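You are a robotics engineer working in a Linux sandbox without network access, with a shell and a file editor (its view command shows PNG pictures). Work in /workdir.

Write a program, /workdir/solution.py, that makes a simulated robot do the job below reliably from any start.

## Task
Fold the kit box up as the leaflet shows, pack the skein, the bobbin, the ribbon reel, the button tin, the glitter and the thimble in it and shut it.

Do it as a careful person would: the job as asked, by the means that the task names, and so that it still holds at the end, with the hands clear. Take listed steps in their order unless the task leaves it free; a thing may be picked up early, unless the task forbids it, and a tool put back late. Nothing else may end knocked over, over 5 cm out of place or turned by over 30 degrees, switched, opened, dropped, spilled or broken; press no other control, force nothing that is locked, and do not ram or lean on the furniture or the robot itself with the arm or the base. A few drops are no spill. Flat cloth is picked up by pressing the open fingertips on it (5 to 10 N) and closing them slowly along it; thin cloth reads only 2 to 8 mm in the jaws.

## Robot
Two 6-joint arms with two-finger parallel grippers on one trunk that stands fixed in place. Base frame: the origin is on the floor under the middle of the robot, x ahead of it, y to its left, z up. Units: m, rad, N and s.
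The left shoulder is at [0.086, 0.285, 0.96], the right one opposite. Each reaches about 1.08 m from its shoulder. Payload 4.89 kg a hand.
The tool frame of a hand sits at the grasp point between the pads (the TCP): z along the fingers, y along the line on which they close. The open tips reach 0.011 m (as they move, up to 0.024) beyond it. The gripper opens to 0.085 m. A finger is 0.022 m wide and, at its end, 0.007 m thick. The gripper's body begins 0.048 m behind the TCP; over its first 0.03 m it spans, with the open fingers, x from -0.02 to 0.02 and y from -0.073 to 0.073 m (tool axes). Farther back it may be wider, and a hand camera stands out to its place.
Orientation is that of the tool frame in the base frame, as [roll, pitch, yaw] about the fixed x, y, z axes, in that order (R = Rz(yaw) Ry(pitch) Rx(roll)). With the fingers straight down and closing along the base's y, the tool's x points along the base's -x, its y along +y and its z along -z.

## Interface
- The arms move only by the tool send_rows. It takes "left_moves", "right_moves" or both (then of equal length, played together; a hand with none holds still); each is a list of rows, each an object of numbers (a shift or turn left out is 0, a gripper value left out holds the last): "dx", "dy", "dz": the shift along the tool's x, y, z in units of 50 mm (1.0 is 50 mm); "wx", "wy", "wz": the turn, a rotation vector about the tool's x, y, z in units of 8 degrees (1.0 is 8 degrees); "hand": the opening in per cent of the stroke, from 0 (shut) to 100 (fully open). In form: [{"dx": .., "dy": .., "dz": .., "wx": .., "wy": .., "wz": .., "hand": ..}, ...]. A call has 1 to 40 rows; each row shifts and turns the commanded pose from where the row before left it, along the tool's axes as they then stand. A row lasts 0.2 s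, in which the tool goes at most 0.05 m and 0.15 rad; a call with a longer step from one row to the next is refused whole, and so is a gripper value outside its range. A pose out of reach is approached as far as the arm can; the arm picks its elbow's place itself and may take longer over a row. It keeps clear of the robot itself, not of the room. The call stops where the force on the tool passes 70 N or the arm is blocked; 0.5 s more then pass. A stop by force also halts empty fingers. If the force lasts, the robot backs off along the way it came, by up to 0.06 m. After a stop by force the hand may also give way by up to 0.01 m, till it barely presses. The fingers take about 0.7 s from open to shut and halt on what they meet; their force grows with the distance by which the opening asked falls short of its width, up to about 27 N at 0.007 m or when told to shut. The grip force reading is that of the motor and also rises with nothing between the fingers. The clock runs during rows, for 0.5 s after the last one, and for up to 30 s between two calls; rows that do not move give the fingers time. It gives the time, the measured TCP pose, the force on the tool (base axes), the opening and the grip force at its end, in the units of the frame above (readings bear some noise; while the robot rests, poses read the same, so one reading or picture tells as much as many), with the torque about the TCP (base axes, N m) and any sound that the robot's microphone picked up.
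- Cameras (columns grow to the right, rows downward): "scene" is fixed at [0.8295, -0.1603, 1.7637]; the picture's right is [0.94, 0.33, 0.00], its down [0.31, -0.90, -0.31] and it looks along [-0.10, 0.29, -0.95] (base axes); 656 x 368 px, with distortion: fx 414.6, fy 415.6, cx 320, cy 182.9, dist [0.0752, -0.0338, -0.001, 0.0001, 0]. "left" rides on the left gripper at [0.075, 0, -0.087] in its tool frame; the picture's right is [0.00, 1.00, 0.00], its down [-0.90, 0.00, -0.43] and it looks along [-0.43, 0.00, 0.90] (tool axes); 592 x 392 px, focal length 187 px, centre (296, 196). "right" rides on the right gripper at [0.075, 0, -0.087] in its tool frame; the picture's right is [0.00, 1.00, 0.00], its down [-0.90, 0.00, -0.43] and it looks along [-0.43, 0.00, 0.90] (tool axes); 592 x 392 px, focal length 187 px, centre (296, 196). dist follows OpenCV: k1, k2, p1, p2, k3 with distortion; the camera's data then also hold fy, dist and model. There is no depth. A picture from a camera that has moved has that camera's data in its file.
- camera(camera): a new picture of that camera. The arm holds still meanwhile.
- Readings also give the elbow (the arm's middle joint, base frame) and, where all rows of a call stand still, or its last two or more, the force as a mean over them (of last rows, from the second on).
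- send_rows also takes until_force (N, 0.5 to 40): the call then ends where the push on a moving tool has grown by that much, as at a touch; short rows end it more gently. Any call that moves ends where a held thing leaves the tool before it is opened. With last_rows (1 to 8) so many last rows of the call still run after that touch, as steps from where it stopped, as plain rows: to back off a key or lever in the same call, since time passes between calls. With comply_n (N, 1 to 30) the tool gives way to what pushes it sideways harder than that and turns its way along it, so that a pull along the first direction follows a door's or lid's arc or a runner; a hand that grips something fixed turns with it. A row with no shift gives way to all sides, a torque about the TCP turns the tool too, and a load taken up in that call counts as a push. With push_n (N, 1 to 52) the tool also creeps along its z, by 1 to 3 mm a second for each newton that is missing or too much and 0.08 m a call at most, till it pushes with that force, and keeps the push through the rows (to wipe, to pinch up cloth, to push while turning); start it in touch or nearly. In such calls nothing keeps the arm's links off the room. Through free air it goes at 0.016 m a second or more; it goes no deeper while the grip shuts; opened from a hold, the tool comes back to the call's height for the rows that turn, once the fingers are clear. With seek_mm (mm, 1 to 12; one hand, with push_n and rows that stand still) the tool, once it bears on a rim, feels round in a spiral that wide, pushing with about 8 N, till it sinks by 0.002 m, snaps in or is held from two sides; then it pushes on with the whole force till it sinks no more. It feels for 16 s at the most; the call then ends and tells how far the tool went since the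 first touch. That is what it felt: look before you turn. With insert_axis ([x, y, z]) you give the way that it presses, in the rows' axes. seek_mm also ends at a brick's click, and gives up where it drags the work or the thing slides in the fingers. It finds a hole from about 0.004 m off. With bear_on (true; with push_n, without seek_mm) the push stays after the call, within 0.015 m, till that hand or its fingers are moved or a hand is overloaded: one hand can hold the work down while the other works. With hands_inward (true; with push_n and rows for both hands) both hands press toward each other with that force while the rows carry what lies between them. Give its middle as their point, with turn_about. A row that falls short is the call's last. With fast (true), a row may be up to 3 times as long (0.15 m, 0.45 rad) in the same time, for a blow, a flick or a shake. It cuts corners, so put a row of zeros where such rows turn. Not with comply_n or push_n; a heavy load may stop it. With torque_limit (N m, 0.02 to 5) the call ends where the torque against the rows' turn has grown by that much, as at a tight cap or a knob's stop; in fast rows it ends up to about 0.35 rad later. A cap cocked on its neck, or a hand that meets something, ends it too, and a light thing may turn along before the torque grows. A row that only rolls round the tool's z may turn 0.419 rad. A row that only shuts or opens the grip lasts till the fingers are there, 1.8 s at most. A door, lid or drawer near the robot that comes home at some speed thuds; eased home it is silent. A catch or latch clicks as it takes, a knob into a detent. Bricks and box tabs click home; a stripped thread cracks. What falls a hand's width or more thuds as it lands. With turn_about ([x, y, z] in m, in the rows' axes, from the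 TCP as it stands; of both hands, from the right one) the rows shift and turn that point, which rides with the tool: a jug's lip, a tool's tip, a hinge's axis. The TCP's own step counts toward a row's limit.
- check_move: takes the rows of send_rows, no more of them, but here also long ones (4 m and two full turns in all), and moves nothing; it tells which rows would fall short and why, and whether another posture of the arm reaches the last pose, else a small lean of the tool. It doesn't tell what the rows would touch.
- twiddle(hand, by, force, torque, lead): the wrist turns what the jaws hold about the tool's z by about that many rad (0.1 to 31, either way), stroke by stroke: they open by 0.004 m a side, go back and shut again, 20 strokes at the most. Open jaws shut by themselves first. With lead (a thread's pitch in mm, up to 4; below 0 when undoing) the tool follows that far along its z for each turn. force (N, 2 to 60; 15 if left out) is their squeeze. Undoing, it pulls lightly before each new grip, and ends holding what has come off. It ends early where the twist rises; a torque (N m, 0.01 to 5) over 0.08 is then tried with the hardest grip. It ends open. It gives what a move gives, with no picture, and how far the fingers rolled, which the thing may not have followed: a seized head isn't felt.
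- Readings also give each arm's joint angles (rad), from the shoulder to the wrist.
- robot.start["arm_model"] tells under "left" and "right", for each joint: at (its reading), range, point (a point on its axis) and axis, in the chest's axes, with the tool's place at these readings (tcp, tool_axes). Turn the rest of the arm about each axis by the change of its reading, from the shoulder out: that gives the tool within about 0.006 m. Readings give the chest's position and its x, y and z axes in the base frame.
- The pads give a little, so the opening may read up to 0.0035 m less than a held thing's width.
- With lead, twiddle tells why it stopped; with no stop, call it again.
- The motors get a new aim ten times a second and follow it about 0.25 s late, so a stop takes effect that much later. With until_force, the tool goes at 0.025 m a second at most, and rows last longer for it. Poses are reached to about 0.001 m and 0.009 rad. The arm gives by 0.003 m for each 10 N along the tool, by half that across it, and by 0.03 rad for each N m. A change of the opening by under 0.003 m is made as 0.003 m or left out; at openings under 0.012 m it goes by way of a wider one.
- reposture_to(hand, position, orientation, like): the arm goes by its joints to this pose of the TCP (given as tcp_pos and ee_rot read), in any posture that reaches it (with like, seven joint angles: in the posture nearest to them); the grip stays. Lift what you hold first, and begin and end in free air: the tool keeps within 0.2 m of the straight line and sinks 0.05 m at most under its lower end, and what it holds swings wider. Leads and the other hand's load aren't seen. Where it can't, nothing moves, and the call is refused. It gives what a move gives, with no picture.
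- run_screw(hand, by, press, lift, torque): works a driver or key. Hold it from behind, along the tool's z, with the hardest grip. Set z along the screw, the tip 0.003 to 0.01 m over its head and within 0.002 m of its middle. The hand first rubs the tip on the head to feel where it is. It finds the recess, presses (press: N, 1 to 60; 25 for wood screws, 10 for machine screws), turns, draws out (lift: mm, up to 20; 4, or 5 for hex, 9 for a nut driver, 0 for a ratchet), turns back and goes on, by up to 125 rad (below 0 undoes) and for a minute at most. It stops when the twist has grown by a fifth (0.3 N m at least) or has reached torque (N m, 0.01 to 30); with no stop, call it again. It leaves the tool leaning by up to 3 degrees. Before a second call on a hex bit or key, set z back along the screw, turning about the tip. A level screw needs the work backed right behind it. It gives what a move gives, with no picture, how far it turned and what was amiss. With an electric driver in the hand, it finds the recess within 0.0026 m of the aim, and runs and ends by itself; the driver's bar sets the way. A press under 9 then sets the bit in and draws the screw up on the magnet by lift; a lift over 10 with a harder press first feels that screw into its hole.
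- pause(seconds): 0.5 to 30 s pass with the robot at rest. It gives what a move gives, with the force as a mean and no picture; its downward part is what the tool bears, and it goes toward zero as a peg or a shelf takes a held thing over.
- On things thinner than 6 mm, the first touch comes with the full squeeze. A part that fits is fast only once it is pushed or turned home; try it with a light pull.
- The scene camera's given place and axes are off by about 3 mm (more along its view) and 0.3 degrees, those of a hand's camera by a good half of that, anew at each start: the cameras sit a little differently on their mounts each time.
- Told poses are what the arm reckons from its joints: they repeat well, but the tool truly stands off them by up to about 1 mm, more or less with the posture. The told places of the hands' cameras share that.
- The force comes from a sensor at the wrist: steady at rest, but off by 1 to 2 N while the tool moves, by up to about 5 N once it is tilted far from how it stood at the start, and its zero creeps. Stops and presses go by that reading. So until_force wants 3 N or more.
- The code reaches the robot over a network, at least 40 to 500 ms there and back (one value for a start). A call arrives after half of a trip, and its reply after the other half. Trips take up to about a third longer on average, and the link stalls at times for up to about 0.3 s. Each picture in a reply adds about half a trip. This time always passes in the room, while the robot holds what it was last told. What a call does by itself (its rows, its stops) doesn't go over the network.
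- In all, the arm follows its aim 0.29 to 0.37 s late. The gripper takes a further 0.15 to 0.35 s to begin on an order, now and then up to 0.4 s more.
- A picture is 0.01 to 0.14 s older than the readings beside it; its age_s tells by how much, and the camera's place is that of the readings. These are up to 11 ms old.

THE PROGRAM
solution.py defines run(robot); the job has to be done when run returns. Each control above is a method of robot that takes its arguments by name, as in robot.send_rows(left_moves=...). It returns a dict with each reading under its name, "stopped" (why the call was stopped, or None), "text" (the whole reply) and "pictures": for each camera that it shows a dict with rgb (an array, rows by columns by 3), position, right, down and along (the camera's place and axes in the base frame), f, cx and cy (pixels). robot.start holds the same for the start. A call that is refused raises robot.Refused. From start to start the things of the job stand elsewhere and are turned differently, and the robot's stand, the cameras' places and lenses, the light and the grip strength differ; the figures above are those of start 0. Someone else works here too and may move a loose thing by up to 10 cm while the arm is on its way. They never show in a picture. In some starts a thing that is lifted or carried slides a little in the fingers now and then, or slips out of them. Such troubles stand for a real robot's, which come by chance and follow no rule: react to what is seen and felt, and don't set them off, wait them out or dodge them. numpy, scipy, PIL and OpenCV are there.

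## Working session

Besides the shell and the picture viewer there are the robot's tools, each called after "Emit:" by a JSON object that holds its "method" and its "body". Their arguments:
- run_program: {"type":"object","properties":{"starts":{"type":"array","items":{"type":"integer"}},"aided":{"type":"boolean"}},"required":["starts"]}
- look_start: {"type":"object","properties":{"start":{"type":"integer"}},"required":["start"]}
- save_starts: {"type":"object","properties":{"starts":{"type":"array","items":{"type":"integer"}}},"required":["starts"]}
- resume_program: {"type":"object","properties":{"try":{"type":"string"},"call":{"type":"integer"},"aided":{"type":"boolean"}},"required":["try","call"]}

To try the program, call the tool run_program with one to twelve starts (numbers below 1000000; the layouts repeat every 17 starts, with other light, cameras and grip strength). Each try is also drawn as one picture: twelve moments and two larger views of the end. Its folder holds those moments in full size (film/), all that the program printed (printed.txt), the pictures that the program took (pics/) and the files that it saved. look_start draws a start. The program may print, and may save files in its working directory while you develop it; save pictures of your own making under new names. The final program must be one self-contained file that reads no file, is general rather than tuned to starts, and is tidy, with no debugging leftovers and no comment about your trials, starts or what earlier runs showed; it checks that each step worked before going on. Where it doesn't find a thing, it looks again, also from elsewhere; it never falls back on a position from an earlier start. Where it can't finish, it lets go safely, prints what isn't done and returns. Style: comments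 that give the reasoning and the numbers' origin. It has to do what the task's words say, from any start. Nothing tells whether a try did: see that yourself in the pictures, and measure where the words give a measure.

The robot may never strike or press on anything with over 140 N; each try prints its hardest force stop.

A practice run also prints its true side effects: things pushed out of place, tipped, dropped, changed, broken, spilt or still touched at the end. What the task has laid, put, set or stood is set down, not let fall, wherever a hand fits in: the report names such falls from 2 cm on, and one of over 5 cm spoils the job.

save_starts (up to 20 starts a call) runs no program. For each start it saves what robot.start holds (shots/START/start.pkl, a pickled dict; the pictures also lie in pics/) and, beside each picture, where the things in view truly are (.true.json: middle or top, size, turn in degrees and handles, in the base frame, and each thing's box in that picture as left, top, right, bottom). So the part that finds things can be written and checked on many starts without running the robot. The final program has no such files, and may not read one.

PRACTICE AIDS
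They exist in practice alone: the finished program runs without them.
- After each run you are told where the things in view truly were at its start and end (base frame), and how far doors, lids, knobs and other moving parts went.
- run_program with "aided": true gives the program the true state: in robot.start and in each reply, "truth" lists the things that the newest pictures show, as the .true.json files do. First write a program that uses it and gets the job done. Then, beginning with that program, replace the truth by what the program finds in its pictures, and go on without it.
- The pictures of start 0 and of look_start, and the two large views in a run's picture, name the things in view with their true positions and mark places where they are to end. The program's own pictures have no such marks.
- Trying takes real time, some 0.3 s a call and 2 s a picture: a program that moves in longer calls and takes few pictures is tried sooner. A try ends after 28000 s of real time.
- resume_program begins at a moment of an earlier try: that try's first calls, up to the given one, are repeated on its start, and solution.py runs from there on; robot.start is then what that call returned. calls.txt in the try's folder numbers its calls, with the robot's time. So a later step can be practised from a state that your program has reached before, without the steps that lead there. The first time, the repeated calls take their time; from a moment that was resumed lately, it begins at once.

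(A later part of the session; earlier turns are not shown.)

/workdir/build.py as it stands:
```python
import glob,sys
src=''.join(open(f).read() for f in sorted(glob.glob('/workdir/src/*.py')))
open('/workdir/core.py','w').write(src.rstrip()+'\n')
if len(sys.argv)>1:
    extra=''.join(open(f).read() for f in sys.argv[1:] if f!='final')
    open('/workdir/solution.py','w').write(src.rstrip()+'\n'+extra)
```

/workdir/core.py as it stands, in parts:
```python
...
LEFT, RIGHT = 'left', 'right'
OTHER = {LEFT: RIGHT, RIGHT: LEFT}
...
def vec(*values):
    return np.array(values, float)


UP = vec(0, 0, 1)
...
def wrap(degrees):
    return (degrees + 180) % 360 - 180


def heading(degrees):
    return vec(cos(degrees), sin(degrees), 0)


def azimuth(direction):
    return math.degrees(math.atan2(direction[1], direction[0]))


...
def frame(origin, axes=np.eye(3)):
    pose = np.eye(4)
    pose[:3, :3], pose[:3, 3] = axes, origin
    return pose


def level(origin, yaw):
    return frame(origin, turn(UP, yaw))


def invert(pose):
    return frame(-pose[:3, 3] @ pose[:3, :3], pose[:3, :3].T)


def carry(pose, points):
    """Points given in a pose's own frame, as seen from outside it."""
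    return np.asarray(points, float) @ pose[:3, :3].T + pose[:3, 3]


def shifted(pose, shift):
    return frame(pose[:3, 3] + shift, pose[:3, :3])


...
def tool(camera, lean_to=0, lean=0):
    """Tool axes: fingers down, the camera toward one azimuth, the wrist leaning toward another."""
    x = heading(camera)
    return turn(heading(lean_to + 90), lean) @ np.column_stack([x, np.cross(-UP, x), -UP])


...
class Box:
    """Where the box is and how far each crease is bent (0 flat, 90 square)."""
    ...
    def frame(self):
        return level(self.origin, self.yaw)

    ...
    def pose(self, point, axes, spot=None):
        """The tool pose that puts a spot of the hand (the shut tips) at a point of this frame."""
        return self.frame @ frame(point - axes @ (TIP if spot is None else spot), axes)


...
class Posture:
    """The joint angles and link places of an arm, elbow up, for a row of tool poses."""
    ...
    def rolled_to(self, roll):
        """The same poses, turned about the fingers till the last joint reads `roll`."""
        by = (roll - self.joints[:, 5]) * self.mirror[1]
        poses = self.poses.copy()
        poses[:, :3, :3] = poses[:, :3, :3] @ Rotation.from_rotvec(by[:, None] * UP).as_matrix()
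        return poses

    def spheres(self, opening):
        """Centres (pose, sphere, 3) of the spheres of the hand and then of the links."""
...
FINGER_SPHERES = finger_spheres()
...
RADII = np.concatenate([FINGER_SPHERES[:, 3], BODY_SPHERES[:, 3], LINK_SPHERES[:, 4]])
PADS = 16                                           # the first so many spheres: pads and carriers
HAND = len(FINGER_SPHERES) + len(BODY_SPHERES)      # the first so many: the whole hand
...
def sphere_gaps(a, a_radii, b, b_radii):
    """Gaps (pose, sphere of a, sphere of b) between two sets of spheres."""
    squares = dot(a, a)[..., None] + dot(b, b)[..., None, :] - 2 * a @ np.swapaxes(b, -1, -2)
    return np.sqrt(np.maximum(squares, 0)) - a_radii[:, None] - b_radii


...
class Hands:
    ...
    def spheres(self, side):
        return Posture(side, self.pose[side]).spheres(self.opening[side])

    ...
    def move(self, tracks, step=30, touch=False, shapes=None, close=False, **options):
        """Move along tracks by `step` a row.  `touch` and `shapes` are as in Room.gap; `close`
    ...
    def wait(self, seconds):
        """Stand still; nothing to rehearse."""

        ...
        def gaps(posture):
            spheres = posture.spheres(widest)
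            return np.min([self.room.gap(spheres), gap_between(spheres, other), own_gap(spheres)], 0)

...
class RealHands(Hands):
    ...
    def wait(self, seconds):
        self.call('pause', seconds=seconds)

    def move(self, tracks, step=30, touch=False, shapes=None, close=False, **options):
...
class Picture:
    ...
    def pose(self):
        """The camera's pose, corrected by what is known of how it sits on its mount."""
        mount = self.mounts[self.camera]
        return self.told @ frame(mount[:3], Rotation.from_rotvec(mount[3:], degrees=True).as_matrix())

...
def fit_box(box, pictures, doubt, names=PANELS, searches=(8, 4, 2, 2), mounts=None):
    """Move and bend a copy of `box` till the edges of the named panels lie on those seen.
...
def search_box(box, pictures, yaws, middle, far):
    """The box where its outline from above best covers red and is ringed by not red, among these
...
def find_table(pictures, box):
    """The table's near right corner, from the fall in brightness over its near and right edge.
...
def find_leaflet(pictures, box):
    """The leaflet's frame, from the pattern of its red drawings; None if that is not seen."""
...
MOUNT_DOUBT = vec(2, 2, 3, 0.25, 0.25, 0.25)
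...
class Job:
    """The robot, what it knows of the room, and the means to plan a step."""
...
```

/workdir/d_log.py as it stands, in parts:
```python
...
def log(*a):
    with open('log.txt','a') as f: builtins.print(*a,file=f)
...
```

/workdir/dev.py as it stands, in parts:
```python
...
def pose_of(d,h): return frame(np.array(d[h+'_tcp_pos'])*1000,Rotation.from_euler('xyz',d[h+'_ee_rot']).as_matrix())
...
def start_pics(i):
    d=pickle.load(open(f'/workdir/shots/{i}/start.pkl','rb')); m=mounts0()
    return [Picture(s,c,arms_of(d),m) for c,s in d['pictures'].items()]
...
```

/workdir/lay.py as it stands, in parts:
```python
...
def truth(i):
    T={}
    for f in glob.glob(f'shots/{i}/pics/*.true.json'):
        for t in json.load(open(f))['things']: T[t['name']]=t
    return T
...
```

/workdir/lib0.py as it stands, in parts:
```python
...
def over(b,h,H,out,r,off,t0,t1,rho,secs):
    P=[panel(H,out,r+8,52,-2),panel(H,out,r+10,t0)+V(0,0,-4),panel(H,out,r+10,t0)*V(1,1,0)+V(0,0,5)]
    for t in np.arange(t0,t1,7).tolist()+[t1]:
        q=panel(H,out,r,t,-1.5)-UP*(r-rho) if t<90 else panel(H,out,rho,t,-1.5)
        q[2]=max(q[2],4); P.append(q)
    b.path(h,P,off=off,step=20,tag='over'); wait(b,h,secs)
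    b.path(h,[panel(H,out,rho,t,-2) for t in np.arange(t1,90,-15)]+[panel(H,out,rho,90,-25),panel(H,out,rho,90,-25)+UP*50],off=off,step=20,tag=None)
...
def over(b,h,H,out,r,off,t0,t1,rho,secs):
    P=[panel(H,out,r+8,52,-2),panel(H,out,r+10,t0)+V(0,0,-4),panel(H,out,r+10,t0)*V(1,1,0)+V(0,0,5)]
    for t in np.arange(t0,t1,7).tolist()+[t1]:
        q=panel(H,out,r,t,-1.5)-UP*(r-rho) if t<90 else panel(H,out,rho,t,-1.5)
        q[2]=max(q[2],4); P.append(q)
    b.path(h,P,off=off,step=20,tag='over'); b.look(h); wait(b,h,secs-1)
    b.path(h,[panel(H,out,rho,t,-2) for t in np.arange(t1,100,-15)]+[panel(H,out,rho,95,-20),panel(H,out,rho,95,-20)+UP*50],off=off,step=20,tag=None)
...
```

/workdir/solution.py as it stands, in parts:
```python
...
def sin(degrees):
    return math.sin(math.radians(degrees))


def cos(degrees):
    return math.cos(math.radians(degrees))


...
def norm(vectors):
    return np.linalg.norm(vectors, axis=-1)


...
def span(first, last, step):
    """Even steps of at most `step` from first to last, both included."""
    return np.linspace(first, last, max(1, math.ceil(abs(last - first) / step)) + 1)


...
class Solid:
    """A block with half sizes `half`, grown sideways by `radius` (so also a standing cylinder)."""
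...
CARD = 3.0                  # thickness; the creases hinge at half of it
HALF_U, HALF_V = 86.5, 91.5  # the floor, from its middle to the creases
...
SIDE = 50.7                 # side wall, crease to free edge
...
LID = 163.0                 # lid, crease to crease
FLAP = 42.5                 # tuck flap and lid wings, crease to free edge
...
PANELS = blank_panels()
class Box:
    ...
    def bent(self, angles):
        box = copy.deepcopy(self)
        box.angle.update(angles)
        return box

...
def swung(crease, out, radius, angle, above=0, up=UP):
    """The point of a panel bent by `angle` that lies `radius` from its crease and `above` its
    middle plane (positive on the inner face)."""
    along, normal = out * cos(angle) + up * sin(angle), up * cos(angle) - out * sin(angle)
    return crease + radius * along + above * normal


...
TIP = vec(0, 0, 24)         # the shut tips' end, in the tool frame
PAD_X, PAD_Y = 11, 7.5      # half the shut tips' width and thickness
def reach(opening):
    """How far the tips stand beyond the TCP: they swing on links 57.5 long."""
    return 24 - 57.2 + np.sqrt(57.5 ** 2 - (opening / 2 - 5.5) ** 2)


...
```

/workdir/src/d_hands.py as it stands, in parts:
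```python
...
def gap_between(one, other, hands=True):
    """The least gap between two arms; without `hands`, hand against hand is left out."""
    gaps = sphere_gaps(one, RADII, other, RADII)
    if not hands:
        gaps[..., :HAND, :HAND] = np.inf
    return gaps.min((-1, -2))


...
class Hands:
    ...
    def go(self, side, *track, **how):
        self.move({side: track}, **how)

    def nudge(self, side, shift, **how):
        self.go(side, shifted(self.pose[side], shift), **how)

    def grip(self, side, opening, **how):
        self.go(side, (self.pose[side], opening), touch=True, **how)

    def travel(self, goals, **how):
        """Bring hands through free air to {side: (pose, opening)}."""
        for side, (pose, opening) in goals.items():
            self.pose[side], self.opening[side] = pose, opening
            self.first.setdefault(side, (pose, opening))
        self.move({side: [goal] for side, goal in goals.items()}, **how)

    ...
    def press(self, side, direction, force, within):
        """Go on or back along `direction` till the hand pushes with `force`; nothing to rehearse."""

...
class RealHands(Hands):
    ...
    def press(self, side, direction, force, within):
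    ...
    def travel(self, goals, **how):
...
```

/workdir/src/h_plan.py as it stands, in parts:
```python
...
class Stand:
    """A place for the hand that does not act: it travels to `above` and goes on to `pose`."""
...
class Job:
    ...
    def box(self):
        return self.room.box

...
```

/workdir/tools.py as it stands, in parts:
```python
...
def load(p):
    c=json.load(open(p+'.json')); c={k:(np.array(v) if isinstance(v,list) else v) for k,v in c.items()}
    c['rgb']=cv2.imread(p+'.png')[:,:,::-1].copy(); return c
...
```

Emit:
{"method": "resume_program", "body": {"try": "033_start0", "call": 8}}

```text
start 0: the program ran to its end; ended at 25 s after 4 calls; force stops 0; side effects: none; picture: runs/034_start0/film.png
truly, at the start (base frame, m): kit box middle [0.626, 0.231, 0.741], turned 103.0 degrees; skein middle [1.079, 0.239, 0.756], turned -86.0 degrees; kit box inside top [0.625, 0.231, 0.743], turned 103.0 degrees; bobbin middle [0.88, 0.362, 0.753], turned 143.0 degrees; ribbon reel middle [1.035, 0.065, 0.749], turned 67.0 degrees; button tin middle [0.951, 0.15, 0.75], turned -91.0 degrees; glitter middle [0.825, 0.07, 0.752], turned -24.0 degrees; thimble middle [1.004, 0.141, 0.751], turned 42.0 degrees; leaflet middle [0.735, 0.502, 0.873], turned 2.0 degrees; kit box left back ear middle [0.544, 0.092, 0.741], turned to 0.0 degrees (shut 90.0, open 0.0); kit box right side middle [0.6, 0.345, 0.741], turned to 0.0 degrees (shut 90.0, open 0.0); kit box left lid wing middle [0.433, 0.077, 0.741], turned to 0.0 degrees (shut 90.0, open 0.0); kit box right front ear middle [0.71, 0.371, 0.741], turned to -0.0 degrees (shut 90.0, open 0.0); kit box right back ear middle [0.491, 0.32, 0.741], turned to 0.0 degrees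 (shut 90.0, open 0.0); kit box left side middle [0.653, 0.117, 0.741], turned to 0.0 degrees (shut 90.0, open 0.0); kit box front wall middle [0.736, 0.257, 0.741], turned to -0.0 degrees (shut 90.0, open 0.0)
truly, at the end (base frame, m): kit box middle [0.626, 0.231, 0.741], turned 103.0 degrees; skein middle [1.079, 0.239, 0.756], turned -86.0 degrees; kit box inside top [0.625, 0.231, 0.743], turned 103.0 degrees; bobbin middle [0.88, 0.362, 0.753], turned 143.0 degrees; ribbon reel middle [1.035, 0.065, 0.749], turned 67.0 degrees; button tin middle [0.951, 0.15, 0.75], turned -91.0 degrees; glitter middle [0.825, 0.07, 0.752], turned -24.0 degrees; thimble middle [1.004, 0.141, 0.751], turned 42.0 degrees; kit box right side middle [0.6, 0.345, 0.741], turned to 0.0 degrees (shut 90.0, open 0.0); kit box back wall middle [0.517, 0.206, 0.741], turned to -0.0 degrees (shut 90.0, open 0.0); kit box right back ear middle [0.491, 0.32, 0.741], turned to 0.0 degrees (shut 90.0, open 0.0); kit box front wall middle [0.736, 0.257, 0.741], turned to -0.0 degrees (shut 90.0, open 0.0); kit box right front ear middle [0.71, 0.371, 0.741], turned to -0.0 degrees (shut 90.0, open 0.0); kit box left side middle [0.653, 0.117, 0.741], turned to 0.0 degrees (shut 90.0, open 0.0); kit box wall top middle [0.764, 0.263, 0.741], turned to -0.0 degrees (shut 90.0, open 0.0); kit box left back ear middle [0.544, 0.092, 0.741], turned to 0.0 degrees (shut 90.0, open 0.0)
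truly, parts that move: kit box left back ear turns from 90 (shut) to 0 (open) degrees: 0 at the start, 0 to 0 on the way, 0 at the end; kit box right side turns from 90 (shut) to 0 (open) degrees: 0 at the start, 0 to 0 on the way, 0 at the end; kit box left lid wing turns from 90 (shut) to 0 (open) degrees: 0 at the start, 0 to 0 on the way, 0 at the end; kit box right front ear turns from 90 (shut) to 0 (open) degrees: -0 at the start, -0 to -0 on the way, -0 at the end; kit box right back ear turns from 90 (shut) to 0 (open) degrees: 0 at the start, 0 to 0 on the way, 0 at the end; kit box left side turns from 90 (shut) to 0 (open) degrees: 0 at the start, 0 to 0 on the way, 0 at the end; kit box front wall turns from 90 (shut) to 0 (open) degrees: -0 at the start, -0 to -0 on the way, -0 at the end; kit box wall top turns from 90 (shut) to 0 (open) degrees: -0 at the start, -0 to -0 on the way, -0 at the end
32 [[0.66, 0.88, 0.87, 1.76, 1.57, 1.65], [0.67, 0.91, 0.82, 1.74, 1.57, 1.21], [0.69, 0.94, 0.77, 1.71, 1.57, 0.78], [0.7, 0.97, 0.71, 1.68, 1.57, 0.35], [0.72, 1.0, 0.65, 1.65, 1.57, -0.09], [0.74, 1.04, 0.57, 1.62, 1.57, -0.52], [0.75, 1.09, 0.49, 1.58, 1.57, -0.96]]
[75. 72. 68. 66. 64. 63. 61. 58. 56. 54. 51. 49. 47. 44. 42. 40. 37. 35. 33. 31. 29. 26. 24. 22. 20. 18. 16. 14. 12. 10.  8.  6.]
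right hand would fall short: row 20, 21, 22 (row 20: the arm would meet the other arm; short by 0.002 m and 0.052 rad; no clear posture reaches the last pose from here; it does with the tool turned by [0.262, 0.052, 0.0] rad about the base axes)
[0.744, 1.072, 0.0, 0.518, 1.587, 1.571, -0.744]
[0.742, 1.07, 0.0, 0.52, 1.587, 1.571, -0.742]
Traceback (most recent call last):
  File "solution.py", line 1235, in run
    try: f(robot)
         ~^^^^^^^
  File "solution.py", line 1257, in run
    H.follow(RIGHT,P,85)
    ~~~~~~~~^^^^^^^^^^^^
  File "solution.py", line 687, in follow
    raise Trouble(f'the {side} arm did not get where it was sent')
<run_path>.Trouble: the right arm did not get where it was sent
```

```bash
cd /workdir && cat > d_x.py <<'E'
import re
def rows_of(poses,opening=None):
    out=[]
    for a,b in zip(poses[:-1],poses[1:]):
        ch=invert(a)@b; tw=Rotation.from_matrix(ch[:3,:3]).as_rotvec(degrees=True)
        out.append(dict(zip(('dx','dy','dz','wx','wy','wz'),[*(ch[:3,3]/50).tolist(),*(tw/8).tolist()])))
    return out
@guarded
def run(robot):
    job=Job(robot); H=job.hands; room=job.room; JOB[0]=job
    H.move({s:[(shifted(H.pose[s],UP*60),0)] for s in OTHER},step=45); H.wait(1)
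    rng=np.random.default_rng(1); n=0; out=[]
    while n<150:
        c=vec(rng.uniform(480,700),rng.uniform(-100,200),950)
        PL=frame(c+rng.normal(0,(30,30,25)),tool(rng.uniform(0,360),rng.uniform(0,200),rng.choice([0,10,25,35])))
        PR=frame(c+rng.normal(0,(30,30,25)),tool(rng.uniform(0,360),rng.uniform(-200,0),rng.choice([0,10,25,35])))
        d=heading(rng.uniform(-150,-30))
        ks=np.arange(330,-1,-3.)
        pr=Posture(RIGHT,[shifted(PR,d*k) for k in ks]); pl=Posture(LEFT,PL)
        if pr.spare.min()<1 or pl.spare.min()<1 or abs(pr.joints[0,5]-Posture(RIGHT,H.pose[RIGHT]).joints[0,5])>2.8 or abs(pl.joints[0,5]-Posture(LEFT,H.pose[LEFT]).joints[0,5])>2.8: continue
        G=sphere_gaps(pl.spheres(0),RADII,pr.spheres(0),RADII); g=G.min((1,2))
        if g[0]<60 or g.min()>-15: continue
        i0=np.argmax(g<50); sel=np.arange(i0,min(i0+36,len(ks)))
        R=[H.pose[RIGHT],pr.poses[0],pr.poses[0]]+list(pr.poses[sel]); Lp=[H.pose[LEFT],H.pose[LEFT]]+[PL]*(len(sel)+1)
        t=robot.check_move(left_moves=rows_of(Lp),right_moves=rows_of(R))['text']; n+=1
        m=re.findall(r'\(row (\d+): ([^;)]*)',t)
        if not m: log('none',g[sel[-1]].round()); continue
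        r=min(int(x[0]) for x in m)
        if r<4: log('early',t[:150]); continue
        k=sel[r-3]; a,b=np.unravel_index(G[k].argmin(),G[k].shape); out.append((G[k],m[0][1]))
        log(r,m[0][1],'gap %.0f'%g[k],a,b)
    pickle.dump(out,open('gaps.pkl','wb'))
E
python build.py d_log.py d_x.py; python -c "
from core import *
print(PADS,len(FINGER_SPHERES),HAND,len(RADII))"
```

```text
16 30 40 62
```

Emit:
{"method": "run_program", "body": {"starts": [0]}}

```text
start 0: the program ran to its end; ended at 20 s after 152 calls; force stops 0; side effects: none; picture: runs/035_start0/film.png
truly, at the start (base frame, m): kit box middle [0.626, 0.231, 0.741], turned 103.0 degrees; skein middle [1.079, 0.239, 0.756], turned -86.0 degrees; kit box inside top [0.625, 0.231, 0.743], turned 103.0 degrees; bobbin middle [0.88, 0.362, 0.753], turned 143.0 degrees; ribbon reel middle [1.035, 0.065, 0.749], turned 67.0 degrees; button tin middle [0.951, 0.15, 0.75], turned -91.0 degrees; glitter middle [0.825, 0.07, 0.752], turned -24.0 degrees; thimble middle [1.004, 0.141, 0.751], turned 42.0 degrees; leaflet middle [0.735, 0.502, 0.873], turned 2.0 degrees; kit box left back ear middle [0.544, 0.092, 0.741], turned to 0.0 degrees (shut 90.0, open 0.0); kit box right side middle [0.6, 0.345, 0.741], turned to 0.0 degrees (shut 90.0, open 0.0); kit box left lid wing middle [0.433, 0.077, 0.741], turned to 0.0 degrees (shut 90.0, open 0.0); kit box right front ear middle [0.71, 0.371, 0.741], turned to -0.0 degrees (shut 90.0, open 0.0); kit box right back ear middle [0.491, 0.32, 0.741], turned to 0.0 degrees (shut 90.0, open 0.0); kit box left side middle [0.653, 0.117, 0.741], turned to 0.0 degrees (shut 90.0, open 0.0); kit box front wall middle [0.736, 0.257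, 0.741], turned to -0.0 degrees (shut 90.0, open 0.0)
truly, at the end (base frame, m): kit box middle [0.626, 0.231, 0.741], turned 103.0 degrees; skein middle [1.079, 0.239, 0.756], turned -86.0 degrees; kit box inside top [0.625, 0.231, 0.743], turned 103.0 degrees; bobbin middle [0.88, 0.362, 0.753], turned 143.0 degrees; ribbon reel middle [1.035, 0.065, 0.749], turned 67.0 degrees; button tin middle [0.951, 0.15, 0.75], turned -91.0 degrees; glitter middle [0.825, 0.07, 0.752], turned -24.0 degrees; thimble middle [1.004, 0.141, 0.751], turned 42.0 degrees; leaflet middle [0.735, 0.502, 0.873], turned 2.0 degrees; kit box left back ear middle [0.544, 0.092, 0.741], turned to 0.0 degrees (shut 90.0, open 0.0); kit box left lid wing middle [0.433, 0.077, 0.741], turned to 0.0 degrees (shut 90.0, open 0.0); kit box right side middle [0.6, 0.345, 0.741], turned to 0.0 degrees (shut 90.0, open 0.0); kit box right front ear middle [0.71, 0.371, 0.741], turned to -0.0 degrees (shut 90.0, open 0.0); kit box left side middle [0.653, 0.117, 0.741], turned to 0.0 degrees (shut 90.0, open 0.0); kit box right back ear middle [0.491, 0.32, 0.741], turned to 0.0 degrees (shut 90.0, open 0.0); kit box front wall middle [0.736, 0.257, 0.741], turned to -0.0 degrees (shut 90.0, open 0.0)
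truly, parts that move: kit box left back ear turns from 90 (shut) to 0 (open) degrees: 0 at the start, 0 to 0 on the way, 0 at the end; kit box right side turns from 90 (shut) to 0 (open) degrees: 0 at the start, 0 to 0 on the way, 0 at the end; kit box left lid wing turns from 90 (shut) to 0 (open) degrees: 0 at the start, 0 to 0 on the way, 0 at the end; kit box right front ear turns from 90 (shut) to 0 (open) degrees: -0 at the start, -0 to -0 on the way, -0 at the end; kit box right back ear turns from 90 (shut) to 0 (open) degrees: 0 at the start, 0 to 0 on the way, 0 at the end; kit box left side turns from 90 (shut) to 0 (open) degrees: 0 at the start, 0 to 0 on the way, 0 at the end; kit box front wall turns from 90 (shut) to 0 (open) degrees: -0 at the start, -0 to -0 on the way, -0 at the end
```

```bash
cd /workdir && sort runs/035_start0/log.txt | grep -v "^[0-9]* t" | cut -c1-120 | awk '{ $1=""; print }' | sort | uniq -c | sort -k2 | awk '{print}' | tail -150 | cut -c1-100 | sed 's/the arm would meet the other arm/MEET/' | column -c 200
```

```text
bash: column: command not found
```

```bash
cd /workdir && grep -c . runs/035_start0/log.txt; grep -E "none|early" runs/035_start0/log.txt | cut -c1-140| head -20; python - <<'E'
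from dev import *
O=pickle.load(open('runs/035_start0/gaps.pkl','rb'))
import collections
print(collections.Counter(o[1] for o in O))
grp=lambda i:'finger' if i<30 else 'palm' if i<32 else 'body' if i<35 else 'wrist' if i<37 else 'cam' if i<40 else 'link'
D=collections.defaultdict(list)
for G,t in O:
    a,b=np.unravel_index(G.argmin(),G.shape); D[tuple(sorted((grp(a),grp(b))))].append(int(G.min()))
for k,v in sorted(D.items()): print(k,sorted(v))
E
```

```text
152
none -42.0
none -29.0
none -23.0
none -38.0
none -17.0
none -2.0
none -41.0
none -32.0
none -24.0
none -16.0
none -42.0
none -14.0
none -12.0
none -41.0
none -40.0
none -34.0
none -40.0
none -15.0
none -19.0
none -32.0
Counter({'the arm would meet the other arm': 40})
('body', 'body') [-21, -19, -16, -14]
('body', 'cam') [-48, -23, -22, -13]
('body', 'finger') [-40, -38, -35, -29, -29, -28, -25, -25, -20, -13, 4]
('body', 'link') [-8, -2]
('body', 'palm') [-43]
('body', 'wrist') [-10]
('cam', 'finger') [-29, -12]
('cam', 'wrist') [-18, -13]
('finger', 'finger') [-24, -24, -23, -12]
('finger', 'palm') [-32]
('link', 'link') [-17, -16, -15, -12]
('link', 'wrist') [-12, -11, -8]
('wrist', 'wrist') [-9]
```

```bash
cd /workdir && python - <<'E'
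from dev import *
R=pickle.load(open('runs/033_start0/rec.pkl','rb'))[-1]
L=Posture(LEFT,pose_of(R,LEFT)).spheres(85)
P=Posture(RIGHT,frame(vec(605,264,914),tool(0))); P=Posture(RIGHT,P.rolled_to(-0.742)); print(P.joints)
S=P.spheres(85)
G=sphere_gaps(L,RADII,S,RADII)[0]
for k in G.ravel().argsort()[:8]:
    a,b=np.unravel_index(k,G.shape); print(a,b,G[a,b].round(),L[0,a],S[0,b])
E
```

```text
[[ 0.74  1.07  0.53  1.59  1.57 -0.74]]
32 59 12.0 [ 450.06  250.06 1181.7 ] [ 524.08  189.49 1156.  ]
31 59 25.0 [ 465.83  262.45 1149.73] [ 524.08  189.49 1156.  ]
33 59 25.0 [ 450.08  249.95 1214.7 ] [ 524.08  189.49 1156.  ]
22 60 26.0 [ 503.34  284.07 1140.4 ] [ 564.54  226.74 1156.  ]
24 60 28.0 [ 493.06  283.61 1156.42] [ 564.54  226.74 1156.  ]
18 60 31.0 [ 503.34  284.11 1127.67] [ 564.54  226.74 1156.  ]
32 60 33.0 [ 450.06  250.06 1181.7 ] [ 564.54  226.74 1156.  ]
30 59 33.0 [ 434.26  237.88 1149.67] [ 524.08  189.49 1156.  ]
```

```bash
cd /workdir && cat t_room.py | head -30; python - <<'E'
from dev import *
import os
names=['skein','bobbin','ribbon reel','button tin','glitter','thimble']
rooms={}
for i in range(17):
    P=start_pics(i); T=lay.truth(i)
    b=search_box(Box((0,0,740),0),P,range(-180,180,4),vec(600,100),560)
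    b,sd=fit_box(b,P,dict(x=20,y=20,z=20,yaw=5),mounts=MOUNT_DOUBT)
    t=find_table(P,b); l=find_leaflet(P,b)
    if l is None: l=level(vec(920,65,740)-72*heading(47),-43)
    inv=invert(t)
    it={n:(1000*vec(*T[n]['centre']),T[n]['yaw']) for n in names if n in T}
    rooms[i]=dict(table=t,leaflet=l,box=(vec(*1000*vec(*T['kit box']['centre'][:2]),740),T['kit box']['yaw']-90),items=it)
    print(i,'table',t[:2,3].round(),round(azimuth(t[:3,0])),'box',carry(inv,b.origin)[:2].round(),round(wrap(b.yaw-azimuth(t[:3,0]))),'leaf',carry(inv,l[:3,3])[:2].round(),round(azimuth(l[:3,0])-azimuth(t[:3,0])),' '.join(f"{n[0]}{n[-1]}{carry(inv,p)[0]:.0f},{carry(inv,p)[1]:.0f}" for n,(p,y) in it.items()))
pickle.dump(rooms,open('rooms.pkl','wb'))
E
```

```text
from dev import *
ims=[]
for i in range(17):
    P=start_pics(i)
    b=search_box(Box((0,0,740),0),P,range(-180,180,4),vec(600,100),560)
    b,sd=fit_box(b,P,dict(x=20,y=20,z=20,yaw=5),mounts=vec(2,2,3,.25,.25,.25))
    t=time.time(); tb=find_table(P,b); t1=time.time()
    old=core.best_place
    def bp(*a):
        r=old(*a); bp.s=r[1]; return r
    core.best_place=bp; lf=find_leaflet(P,b); core.best_place=old; t2=time.time()
    T=lay.truth(i).get('leaflet'); e=''
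    if T and lf is not None: e=(lf[:2,3]-(np.array(T['centre'][:2])*1000-96.5*heading(T['yaw']+90)[:2]),round(azimuth(lf[:,0])-T['yaw'],1))
    print(i,tb[:2,3],round(azimuth(tb[:,0]),1),'leaf',round(bp.s,2),e,'%.1f %.1f'%(t1-t,t2-t1))
    im=draw(P[0],None,1,False); r=Room(); r.leaflet=lf
    cv2.polylines(im,[P[0].project(carry(tb,[(0,0,0),(900,0,0),(900,700,0),(0,700,0)])).round().astype(np.int32)],True,(0,255,0))
    if lf is not None: cv2.polylines(im,[P[0].project(carry(r.board(),[(-210,0,0),(210,0,0),(210,297,0),(-210,297,0)])).round().astype(np.int32)],True,(255,0,0))
    ims.append(cv2.resize(im,None,fx=.6,fy=.6,interpolation=cv2.INTER_AREA))
sheet(ims,5)
0 table [229.  -2.] 0 box [396. 235.] 13 leaf [510. 411.] 2 sn849,245 bn649,367 rl806,71 bn721,156 gr596,75 te774,147
1 table [181. 140.] 0 box [388. 218.] -3 leaf [504. 491.] 4 sn797,282 bn854,94 rl682,85 bn664,303 gr703,218 te647,202
2 table [181. 147.] 0 box [441. 211.] 9 leaf [436. 443.] 3 sn713,303 bn802,210 rl841,91 bn717,175 gr731,82 te676,48
3 table [228.  -7.] 0 box [352. 227.] 13 leaf [348. 408.] 1 sn627,321 bn818,250 rl764,105 bn686,128 gr764,312 te707,329
4 table [234. 140.] 0 box [414. 214.] -4 leaf [558. 404.] 4 sn800,198 bn822,23 rl840,104 bn712,290 gr691,169 te752,56
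5 table [232. -30.] -45 box [384. 209.] 8 leaf [420. 418.] -6 sn684,333 bn775,122 rl668,167 bn840,119 gr762,228 te764,42
6 table [234.  44.] 0 box [425. 236.] -11 leaf [476. 396.] -4 sn707,208 bn804,90 rl730,319 bn608,30 gr734,108 te630,128
7 table [226. -24.] -45 box [388. 259.] 15 leaf [428. 483.] 2 sn723,337 bn710,188 rl776,130 bn634,331 gr639,85 te812,75
8 table [230.  90.] 0 box [384. 175.] 1 leaf [536. 441.] 8 sn854,151 bn709,283 rl703,114 bn779,337 gr680,187 te659,277
9 table [232.  46.] 0 box [377. 197.] 1 leaf [511. 432.] 8 sn668,341 bn715,230 rl641,108 bn715,138 gr771,310 te813,65
10 table [230. -30.] -45 box [391. 243.] 33 leaf [593. 465.] 7 sn523,46 bn651,205 rl666,275 bn831,100 gr677,342 te811,329
11 table [186. 193.] 0 box [366. 171.] 11 leaf [432. 384.] -1 sn710,148 bn605,98 rl706,40 bn613,13 gr711,330 te731,224
12 table [284.  42.] 0 box [358. 230.] 6 leaf [482. 454.] 11 sn662,271 bn782,204 rl753,124 bn494,55 gr663,98 te565,127
13 table [231. -30.] -45 box [376. 190.] -33 leaf [534. 439.] -3 sn829,343 bn832,201 rl654,276 bn700,140 gr753,233 te800,78
14 table [177. 148.] 0 box [473. 178.] -4 leaf [412. 399.] -11 sn818,44 bn728,72 rl635,44 bn776,277 gr785,135 te699,23
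15 table [229.  46.] 0 box [425. 269.] 7 leaf [567. 450.] 5 sn737,341 bn636,164 rl669,352 bn780,115 gr642,41 te766,56
16 table [233.  42.] 0 box [386. 178.] 28 leaf [414. 406.] -4 sn757,339 bn598,359 rl810,72 bn660,199 gr672,385 te603,76
```

```bash
cd /workdir && python - <<'E'
import re
s=open('src/d_hands.py').read()
s=s.replace('''    """The least gap between two arms; without `hands`, hand against hand is left out."""
    gaps = sphere_gaps(one, RADII, other, RADII)
    if not hands:
        gaps[..., :HAND, :HAND] = np.inf
    return gaps.min((-1, -2))
''','''    """The least gap between two arms; without `hands`, hand against hand is left out.  The links'
    housings are cylinders, whose rims stand some 15 out of the spheres."""
    gaps = sphere_gaps(one, RADII, other, RADII) - 15
    gaps[..., :HAND, :HAND] += 15 if hands else np.inf
    return gaps.min((-1, -2))
''')
open('src/d_hands.py','w').write(s)
E
cat > src/g_things.py <<'E'
# ---------------------------------------------------------------------------------------------
# The six things
# ---------------------------------------------------------------------------------------------

# Length, width and height of each, in the order of packing; all but the skein are round.
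SIZES = {'skein': (81, 35, 32), 'bobbin': (28, 28, 27), 'ribbon reel': (46, 46, 19),
         'button tin': (42, 42, 21), 'glitter': (32, 32, 24), 'thimble': (20, 20, 22)}


class Thing:
    """One of the six things: the point that it stands on, and the way its length points."""

    def __init__(self, name, foot, yaw=0):
        self.name, self.foot, self.yaw = name, vec(*foot), yaw
        self.length, self.width, self.height = SIZES[name]

    def solid(self):
        return Solid(level(self.foot + UP * self.height / 2, self.yaw),
                     ((self.length - self.width) / 2, 0, self.height / 2), self.width / 2)


E
cat > src/j_fold.py <<'E'
# ---------------------------------------------------------------------------------------------
# Folding
# ---------------------------------------------------------------------------------------------

U, V = vec(1, 0, 0), vec(0, 1, 0)


def support(axes, direction):
    """How far the shut tips' end stands out from its middle along a direction."""
    return PAD_X * abs(axes[:, 0] @ direction) + PAD_Y * abs(axes[:, 1] @ direction)


def pins(job, spots):
    """Stands that pin the card at one of these (cost, u, v).  The shut fingers lean along their
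    width, the way in which they are stiff, to make room for the other hand."""
    stands = []
    for (cost, u, v), toward, lean in itertools.product(spots, range(0, 360, 30), (12, 22, 30)):
        for camera in (toward, toward + 180):
            axes = tool(camera, toward, lean)
            pose = job.box.pose(vec(u, v, CARD + support(axes, UP)), axes)
            stands.append(Stand(cost + abs(lean - 22) / 30, pose, shifted(pose, 70 * UP)))
    return lambda side: stands


def pusher(job, out, camera, lean):
    """The poses that put the lower edge of the fingers' flat face at a point, where that face
    looks against `out` and leans sideways only."""
    axes = tool(azimuth(out) + camera, azimuth(out) + 90, lean)
    spot = TIP - PAD_X * cos(camera) * U
    return lambda point: job.box.pose(point + PAD_Y * abs(axes[2, 1]) * UP, axes, spot)


def pry(job, side, at, crease, out, radius, angle):
    """Lift a flat panel by its free edge: the pads slide up to it on the table, press against it
    and take it up with them by friction.  It springs back to about half of `angle`."""
    hands, edge = job.hands, (crease + radius * out) * (1, 1, 0)
    hands.travel({side: (at(edge + 7 * out + 80 * UP), 0)})
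    hands.go(side, at(edge + 7 * out + 6 * UP), touch=True)
    # Aimed 1.5 into the table and 7.5 into the edge, the fingers push on them with 4 and 17 N.
    bite = at(edge - 7.5 * out - 1.5 * UP)
    hands.go(side, *[at(edge + far * out - 1.5 * UP) for far in (6, 2)], bite, step=4, touch=True)
    hands.press(side, -job.box.frame[:3, :3] @ out, 17, 5)
    more = hands.pose[side][:3, 3] - bite[:3, 3]
    hands.go(side, *[shifted(at(swung(crease, out, radius - 7.5, a, -2.5)), more)
                     for a in span(0, angle, 5.5)[1:]], touch=True)
    hands.go(side, at(swung(crease, out, radius + 8, angle + 1, -2)),
             at(swung(crease, out, radius + 10, angle / 2 - 5)), step=20, touch=True)


# Card springs back to 0.58 of the angle that it was held at for some seconds.  For each kind of
# panel: its depth, the angle to hold it at, and the seconds.  Sides and wings then stand square;
# the flap stays at 70, as it must be pushed in from outside when the lid comes down.
BENDS = {'side': (SIDE, 168, 5), 'wing': (FLAP, 160, 4), 'flap': (FLAP, 130, 4)}


def bend(job, side, name, along, camera, lean, more=0):
    """Bend a side, a wing or the flap up, pushing `along` from the middle of its crease."""
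    hands, now = job.hands, job.box.angle[name]
    _, crease, out, _ = PANELS[name]
    crease = crease + along * np.cross(UP, out)
    radius, angle, seconds = BENDS[name.split()[-1]]
    at, grasp = pusher(job, out, camera, lean), radius - 8.5
    how = dict(step=20, touch=True, shapes=[job.box.bent({name: 0})])

    def pushing(a):
        # Up to square the flat face pushes the edge, and from there on the tips push the back.
        point = swung(crease, out, radius, a, -1.5) - 8.5 * UP
        point = point if a < 90 else swung(crease, out, grasp, a, -1.5)
        return at(vec(*point[:2], max(point[2], 4)))

    first = max(20, now - 25)
    behind = swung(crease, out, radius + 10, first) * (1, 1, 0)
    if now < 20:
        pry(job, side, at, crease, out, radius, 50)
    else:
        hands.travel({side: (at(behind + 85 * UP), 0)})
    hands.go(side, at(behind + 4.5 * UP), *map(pushing, span(first, angle + more, 7)), **how)
    hands.wait(seconds)
    clear = swung(crease, out, grasp, 95, -20)
    hands.go(side, *map(pushing, span(angle + more, 105, 15)), at(clear), at(clear + 55 * UP), **how)


def bend_ear(job, side, name, camera, more=0):
    """Sweep an ear round into the box, from outside, where bending the side has left it."""
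    _, crease, out, _ = PANELS[name]
    inward = -np.sign(crease[1]) * V
    crease = vec(crease[0], np.sign(crease[1]) * HALF_V, 9)

    def at(angle, gap=0, rise=0):
        # Leaning a little keeps the wider part of the fingers off the ear's top.
        back = out * sin(angle) - inward * cos(angle)
        axes = tool(camera, azimuth(back), np.interp(angle, (0, 100), (4, 11)))
        point = swung(crease, out, 40, angle, -CARD / 2 - gap - support(axes, back), inward)
        return job.box.pose(point + rise * UP, axes)

    hands, how = job.hands, dict(touch=True, shapes=[job.box.bent({name: 180})])
    hands.travel({side: (at(-48, 8, 75), 0)})
    hands.go(side, at(-48, 8), *map(at, span(-48, 162 + more, 15)), **how)
    hands.wait(3)
    hands.go(side, *map(at, span(162 + more, 72, 20)), at(72, 0, 75), step=25, **how)


def raise_front(job, side, hand):
    """Raise the front wall, and bend the inner wall over till it lies nearly level."""
    hands, at, v = job.hands, pusher(job, U, 180, 0), -hand * 8 * V
    floor, top = vec(HALF_U, 0, CARD / 2) + v, vec(HALF_U, 0, 53) + v
    pry(job, side, at, vec(140, 0, CARD / 2) + v, U, 52, 62)
    track = [vec(202, 0, 4) + v]
    for angle in span(8, 104, 6):
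        point = swung(floor, U, 99 if angle > 20 else 102, angle, -1.5)
        track.append(point - min(14, point[2] - 4) * UP)
    track += [swung(top, UP, 42, angle, -1.5, -U) for angle in span(40, 80, 10)]
    hands.go(side, *map(at, track), step=20, touch=True, shapes=())
    hands.go(side, rolling(job, vec(48, 0, 58) + v, 22), step=10, touch=True, shapes=())


def rolling(job, point, lean):
    """The pose of the hand that rolls the inner wall down, with its fingers' edge at a point."""
    return job.box.pose(point, tool(180, 180, lean), TIP - PAD_X * U)


def roll(job, side, hand):
    """Roll the inner wall down into its slots.  The other hand comes from the right (`hand` -1)
    or the left (1), and holds the wall's top down and in, or the tabs would pass over the slots."""
    hands, other, how = job.hands, OTHER[side], dict(touch=True, shapes=(), close=True)

    def holding(u, z, v=11, camera=50):
        axes = tool(180 + hand * camera, hand * 90, 30)
        return job.box.pose(vec(u, hand * v, z), axes, TIP + hand * 7 * V)

    def down(angle, v):
        point = swung(vec(80.5, -hand * v, 54), -U, 42 + angle / 20, angle, 0.5, -UP)
        return rolling(job, point, 22 + angle / 7)

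    hands.travel({side: (rolling(job, vec(48, -hand * 8, 58), 22), 0),
                  other: (holding(92, 95, 90), 0)}, touch=True, shapes=())
    hands.go(other, holding(92, 70), **how)
    hands.go(other, holding(86, 52), holding(83, 34), step=6, **how)
    hands.go(side, *[down(angle, 8 - angle / 65 * 10) for angle in span(5, 65, 10)], step=10, **how)
    ways = [(68, 14, 80), (73, 17, 78), (77, 19, 77), (81, 21, 76), (84, 22, 75), (87, 22, 74),
            (89, 21, 73), (84, 12, 78)]
    hands.move({side: [rolling(job, vec(u, hand * 4, z), 31) for u, z, _ in ways],
                other: [holding(u, 34) for _, _, u in ways]}, step=3, **how)
    hands.go(other, holding(79, 34, camera=0), **how)
    hands.move({side: [rolling(job, vec(55, hand * 4, 17), 31)], other: [holding(84, 34, camera=0)]},
               step=10, **how)
    hands.go(other, holding(84, 75, camera=0), holding(92, 110, 90, 0), **how)
    hands.go(side, rolling(job, vec(45, hand * 4, 80), 31), **how)


def raise_back(job, side, hand, camera):
    """Raise the back wall, and the lid with it, by a wing."""
    hands, crease = job.hands, vec(-HALF_U, hand * 87, CARD / 2)

    def at(angle, off=0):
        axes = tool(camera, 0, angle - 35)
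        return job.box.pose(swung(crease, -U, 138, angle, 16) - off * axes[:, 2], axes)

    hands.travel({side: (at(0, 75), 34)})
    hands.go(side, at(0), touch=True)
    hands.grip(side, 0)
    for angle in span(0, 88, 22)[1:]:
        hands.go(side, *map(at, span(angle - 17, angle, 6)), step=25, touch=True,
                 shapes=[job.box.bent({'back wall': angle - 22, 'lid': -90})])
    hands.wait(3)
    hands.go(side, *map(at, span(80, 45, 8)), step=25, touch=True, shapes=())
    hands.grip(side, 42, shapes=())
    hands.go(side, at(45, 85), touch=True, shapes=())


E
cat > src/l_shut.py <<'E'
# ---------------------------------------------------------------------------------------------
# Shutting the lid
# ---------------------------------------------------------------------------------------------

LID_CREASE = vec(-HALF_U, 0, 53)    # once the back wall stands


def lower_lid(job, side, hand):
    """Push the back wall up from behind, and the lid over.  The hand works left (`hand` 1) or
    right (-1) of the middle and leans that way."""
    hands, v = job.hands, hand * 50 * V

    def at(point, lean=0):
        return job.box.pose(point, tool(hand * 90, hand * 90, lean), TIP + hand * 7 * V)

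    hands.travel({side: (at(vec(-310, 0, 220) + v), 0)})
    track = [at(vec(-310, 0, 75) + v)]
    track += [at(swung(vec(-HALF_U, 0, CARD / 2) + v, -U, 216, angle) - 22 * UP)
              for angle in span(30, 90, 6)]
    for slope in (84, 76, 66, 56, 48, 41):
        lean = (90 - slope) * 0.4
        track.append(at(swung(LID_CREASE + v, U, 140, slope, 1.5 + PAD_X * sin(lean)), lean))
    hands.go(side, *track, step=20, touch=True, shapes=())


def tuck(job, side, hand):
    """Take the lid over with the other hand, fold the flap in behind the front wall and press the
    lid down, while the first hand stands behind the box."""
    hands, other, how = job.hands, OTHER[side], dict(touch=True, shapes=(), close=True)
    crease = LID_CREASE - hand * 25 * V

    def holding(slope, off=vec(0, 0, 0)):
        point = swung(LID_CREASE + hand * 50 * V, U, 140, slope, 1.5 + PAD_X * sin(22))
        return job.box.pose(point + off, tool(hand * 90, hand * 90, 22), TIP + hand * 7 * V)

    def straddling(slope, lower, rise=0):
        # One open finger lies on the lid, 42 from its corner, and the other at `lower`.
        upper = swung(crease, U, LID - 42, slope, 1.5)
        opening, slant = norm(lower - upper), math.degrees(math.atan2(*(upper - lower)[[2, 0]] * (1, -1)))
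        return job.box.pose((upper + lower) / 2 + rise * UP, tool(-hand * 90, 0, slant),
                            reach(opening) * UP), opening

    def on_flap(slope, angle, rise=0, depth=23):
        corner = swung(crease, U, LID, slope)
        return straddling(slope, swung(corner, U, depth, slope - angle, 1.5), rise)

    def behind(u, z):
        return job.box.pose(vec(u, crease[1], z), tool(180, 180, 8), reach(70) * UP), 70

    flap = job.box.angle['flap']
    hands.travel({side: (holding(41), 0), other: on_flap(28, flap, 75)}, touch=True, shapes=())
    hands.go(side, holding(35), holding(29), step=8, **how)
    hands.go(other, on_flap(28, flap, 25), on_flap(28, flap, 10), on_flap(28, flap),
             on_flap(25, flap + 3), on_flap(22, flap + 7), **how)
    hands.go(side, holding(29, vec(-10, hand * 10, 25)),
             job.box.pose(vec(-60, hand * 80, 130), tool(hand * 135, hand * 120, 15)),
             behind(-125, 90), **how)
    hands.go(side, behind(-112, 38), behind(-97, 38), step=10, **how)
    hands.go(other, *[on_flap(*way) for way in ((20, 84), (19, 92), (18, 98), (18, 104), (15, 104),
                                                (12, 104), (9, 104, 0, 20))], **how)
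    hands.go(other, *[straddling(slope, vec(u, crease[1], z))
                      for slope, u, z in ((6, 84, 60), (3, 90, 59), (0, 94, 58), (-1.5, 94, 57))], **how)
    hands.wait(5)
    hands.nudge(other, 10 * UP, step=3, **how)
    hands.nudge(other, 60 * UP, **how)
    hands.go(side, behind(-122, 38), behind(-142, 100), step=10, **how)


E
sed -n '/def plan/,/return best if/p' src/h_plan.py | head -5; cat runs/0{25,26,27,28}_start0/solution.py | grep -A14 "^def run" | tail -70
```

```text
    def plan(self, script, variants, stands=None, shapes=None):
        """The cheapest way to do a step: (cost, arguments, rehearsal, stand), or None.

        `variants` are (cost, arguments) for the script.  With `stands`, the first argument is the
        one hand that the script moves, and stands(side) lists places for the other; `shapes` are
def run(robot):
    b=Bot(robot); b.only=('wing','flap','lid','back')
    reframe(b,(0.599,0.161),0.8)
    hold(b,R,(-200,-20),tool(-90,-60,25))
    b.go(L,[-340,20,100],tool(180),tag=None)
    H=V(-301,20,1.5); out=V(-1,0,0); off=V(-11,0,24)
    b.path(L,[V(-325,20,22)]+[panel(H,out,33.5,t,-1.5) for t in range(70,169,7)],off=off,step=20,tag='over'); b.look(L); wait(b,L,4)
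    b.path(L,[panel(H,out,33.5,t,-2) for t in np.arange(160,100,-15)]+[panel(H,out,33.5,95,-20),panel(H,out,33.5,95,-20)+UP*80],off=off,step=20,tag=None); b.look(L)
    up(b,R,130); b.go(R,[-260,-130,130],tool(180,180,20),tag=None)
    b.go(L,[-100,120,140],tool(135,100,15),tag=None)
    reloc(b,'scene')
    hold(b,L,(0,35),tool(90,100,20))
    lift(b,R,-1)
    up(b,L,140); b.go(L,[-250,140,220],tool(90),tag=None)
    b.go(R,[96,-80,130],tool(180,-90,45),tag=None)
--
def run(robot):
    b=Bot(robot); b.only=('wing','flap','lid','back wall')
    reframe(b,(0.599,0.161),0.8)
    b.go(R,[-260,-130,130],tool(180,180,20),tag=None)
    b.go(L,[-100,120,140],tool(135,100,15),tag=None)
    hold(b,L,(0,0),tool(90,100,20))
    lift(b,R,-1,88)
    up(b,L,140); b.go(L,[-250,140,220],tool(90),tag=None)
    b.path(R,[V(-150,-180,200),(V(96,-80,130),tool(0,-90,45))],tag=None)
    reloc(b,'scene')
    b.path(R,[V(94,-30,70),V(94,-25,48)],hand=0,step=8,tag='front hold')
    shut(b,L,R)
    b.look('scene')
import numpy as np, cv2, math, pickle
from scipy.spatial.transform import Rotation as Rot
--
def run(robot):
    b=Bot(robot); b.only=('wing','flap','lid','back wall')
    b.path(R,[V(-150,-180,200),(V(0,-160,160),tool(-90,-90,20)),(V(96,-80,130),tool(0,-90,45))],tag='round')
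    reloc(b,'scene')
    b.path(R,[V(94,-30,70),V(94,-25,48)],hand=0,step=8,tag='front hold')
    shut(b,L,R)
    b.look('scene')
import numpy as np, cv2, math, pickle
from scipy.spatial.transform import Rotation as Rot
np.set_printoptions(suppress=True,precision=1,linewidth=200)
def unit(v):
    v=np.asarray(v,float); return v/np.linalg.norm(v)
def rot(axis,deg): return Rot.from_rotvec(unit(axis)*np.radians(deg)).as_matrix()
def tool(cam_deg,lean_to=0,lean=0):
    """fingers down, camera toward azimuth cam_deg; wrist leaning toward azimuth lean_to"""
--
def run(robot):
    b=Bot(robot); b.only=('wing','flap','lid','back wall')
    reloc(b,R)
    tuck(b,L,R)
    b.look('scene')
```

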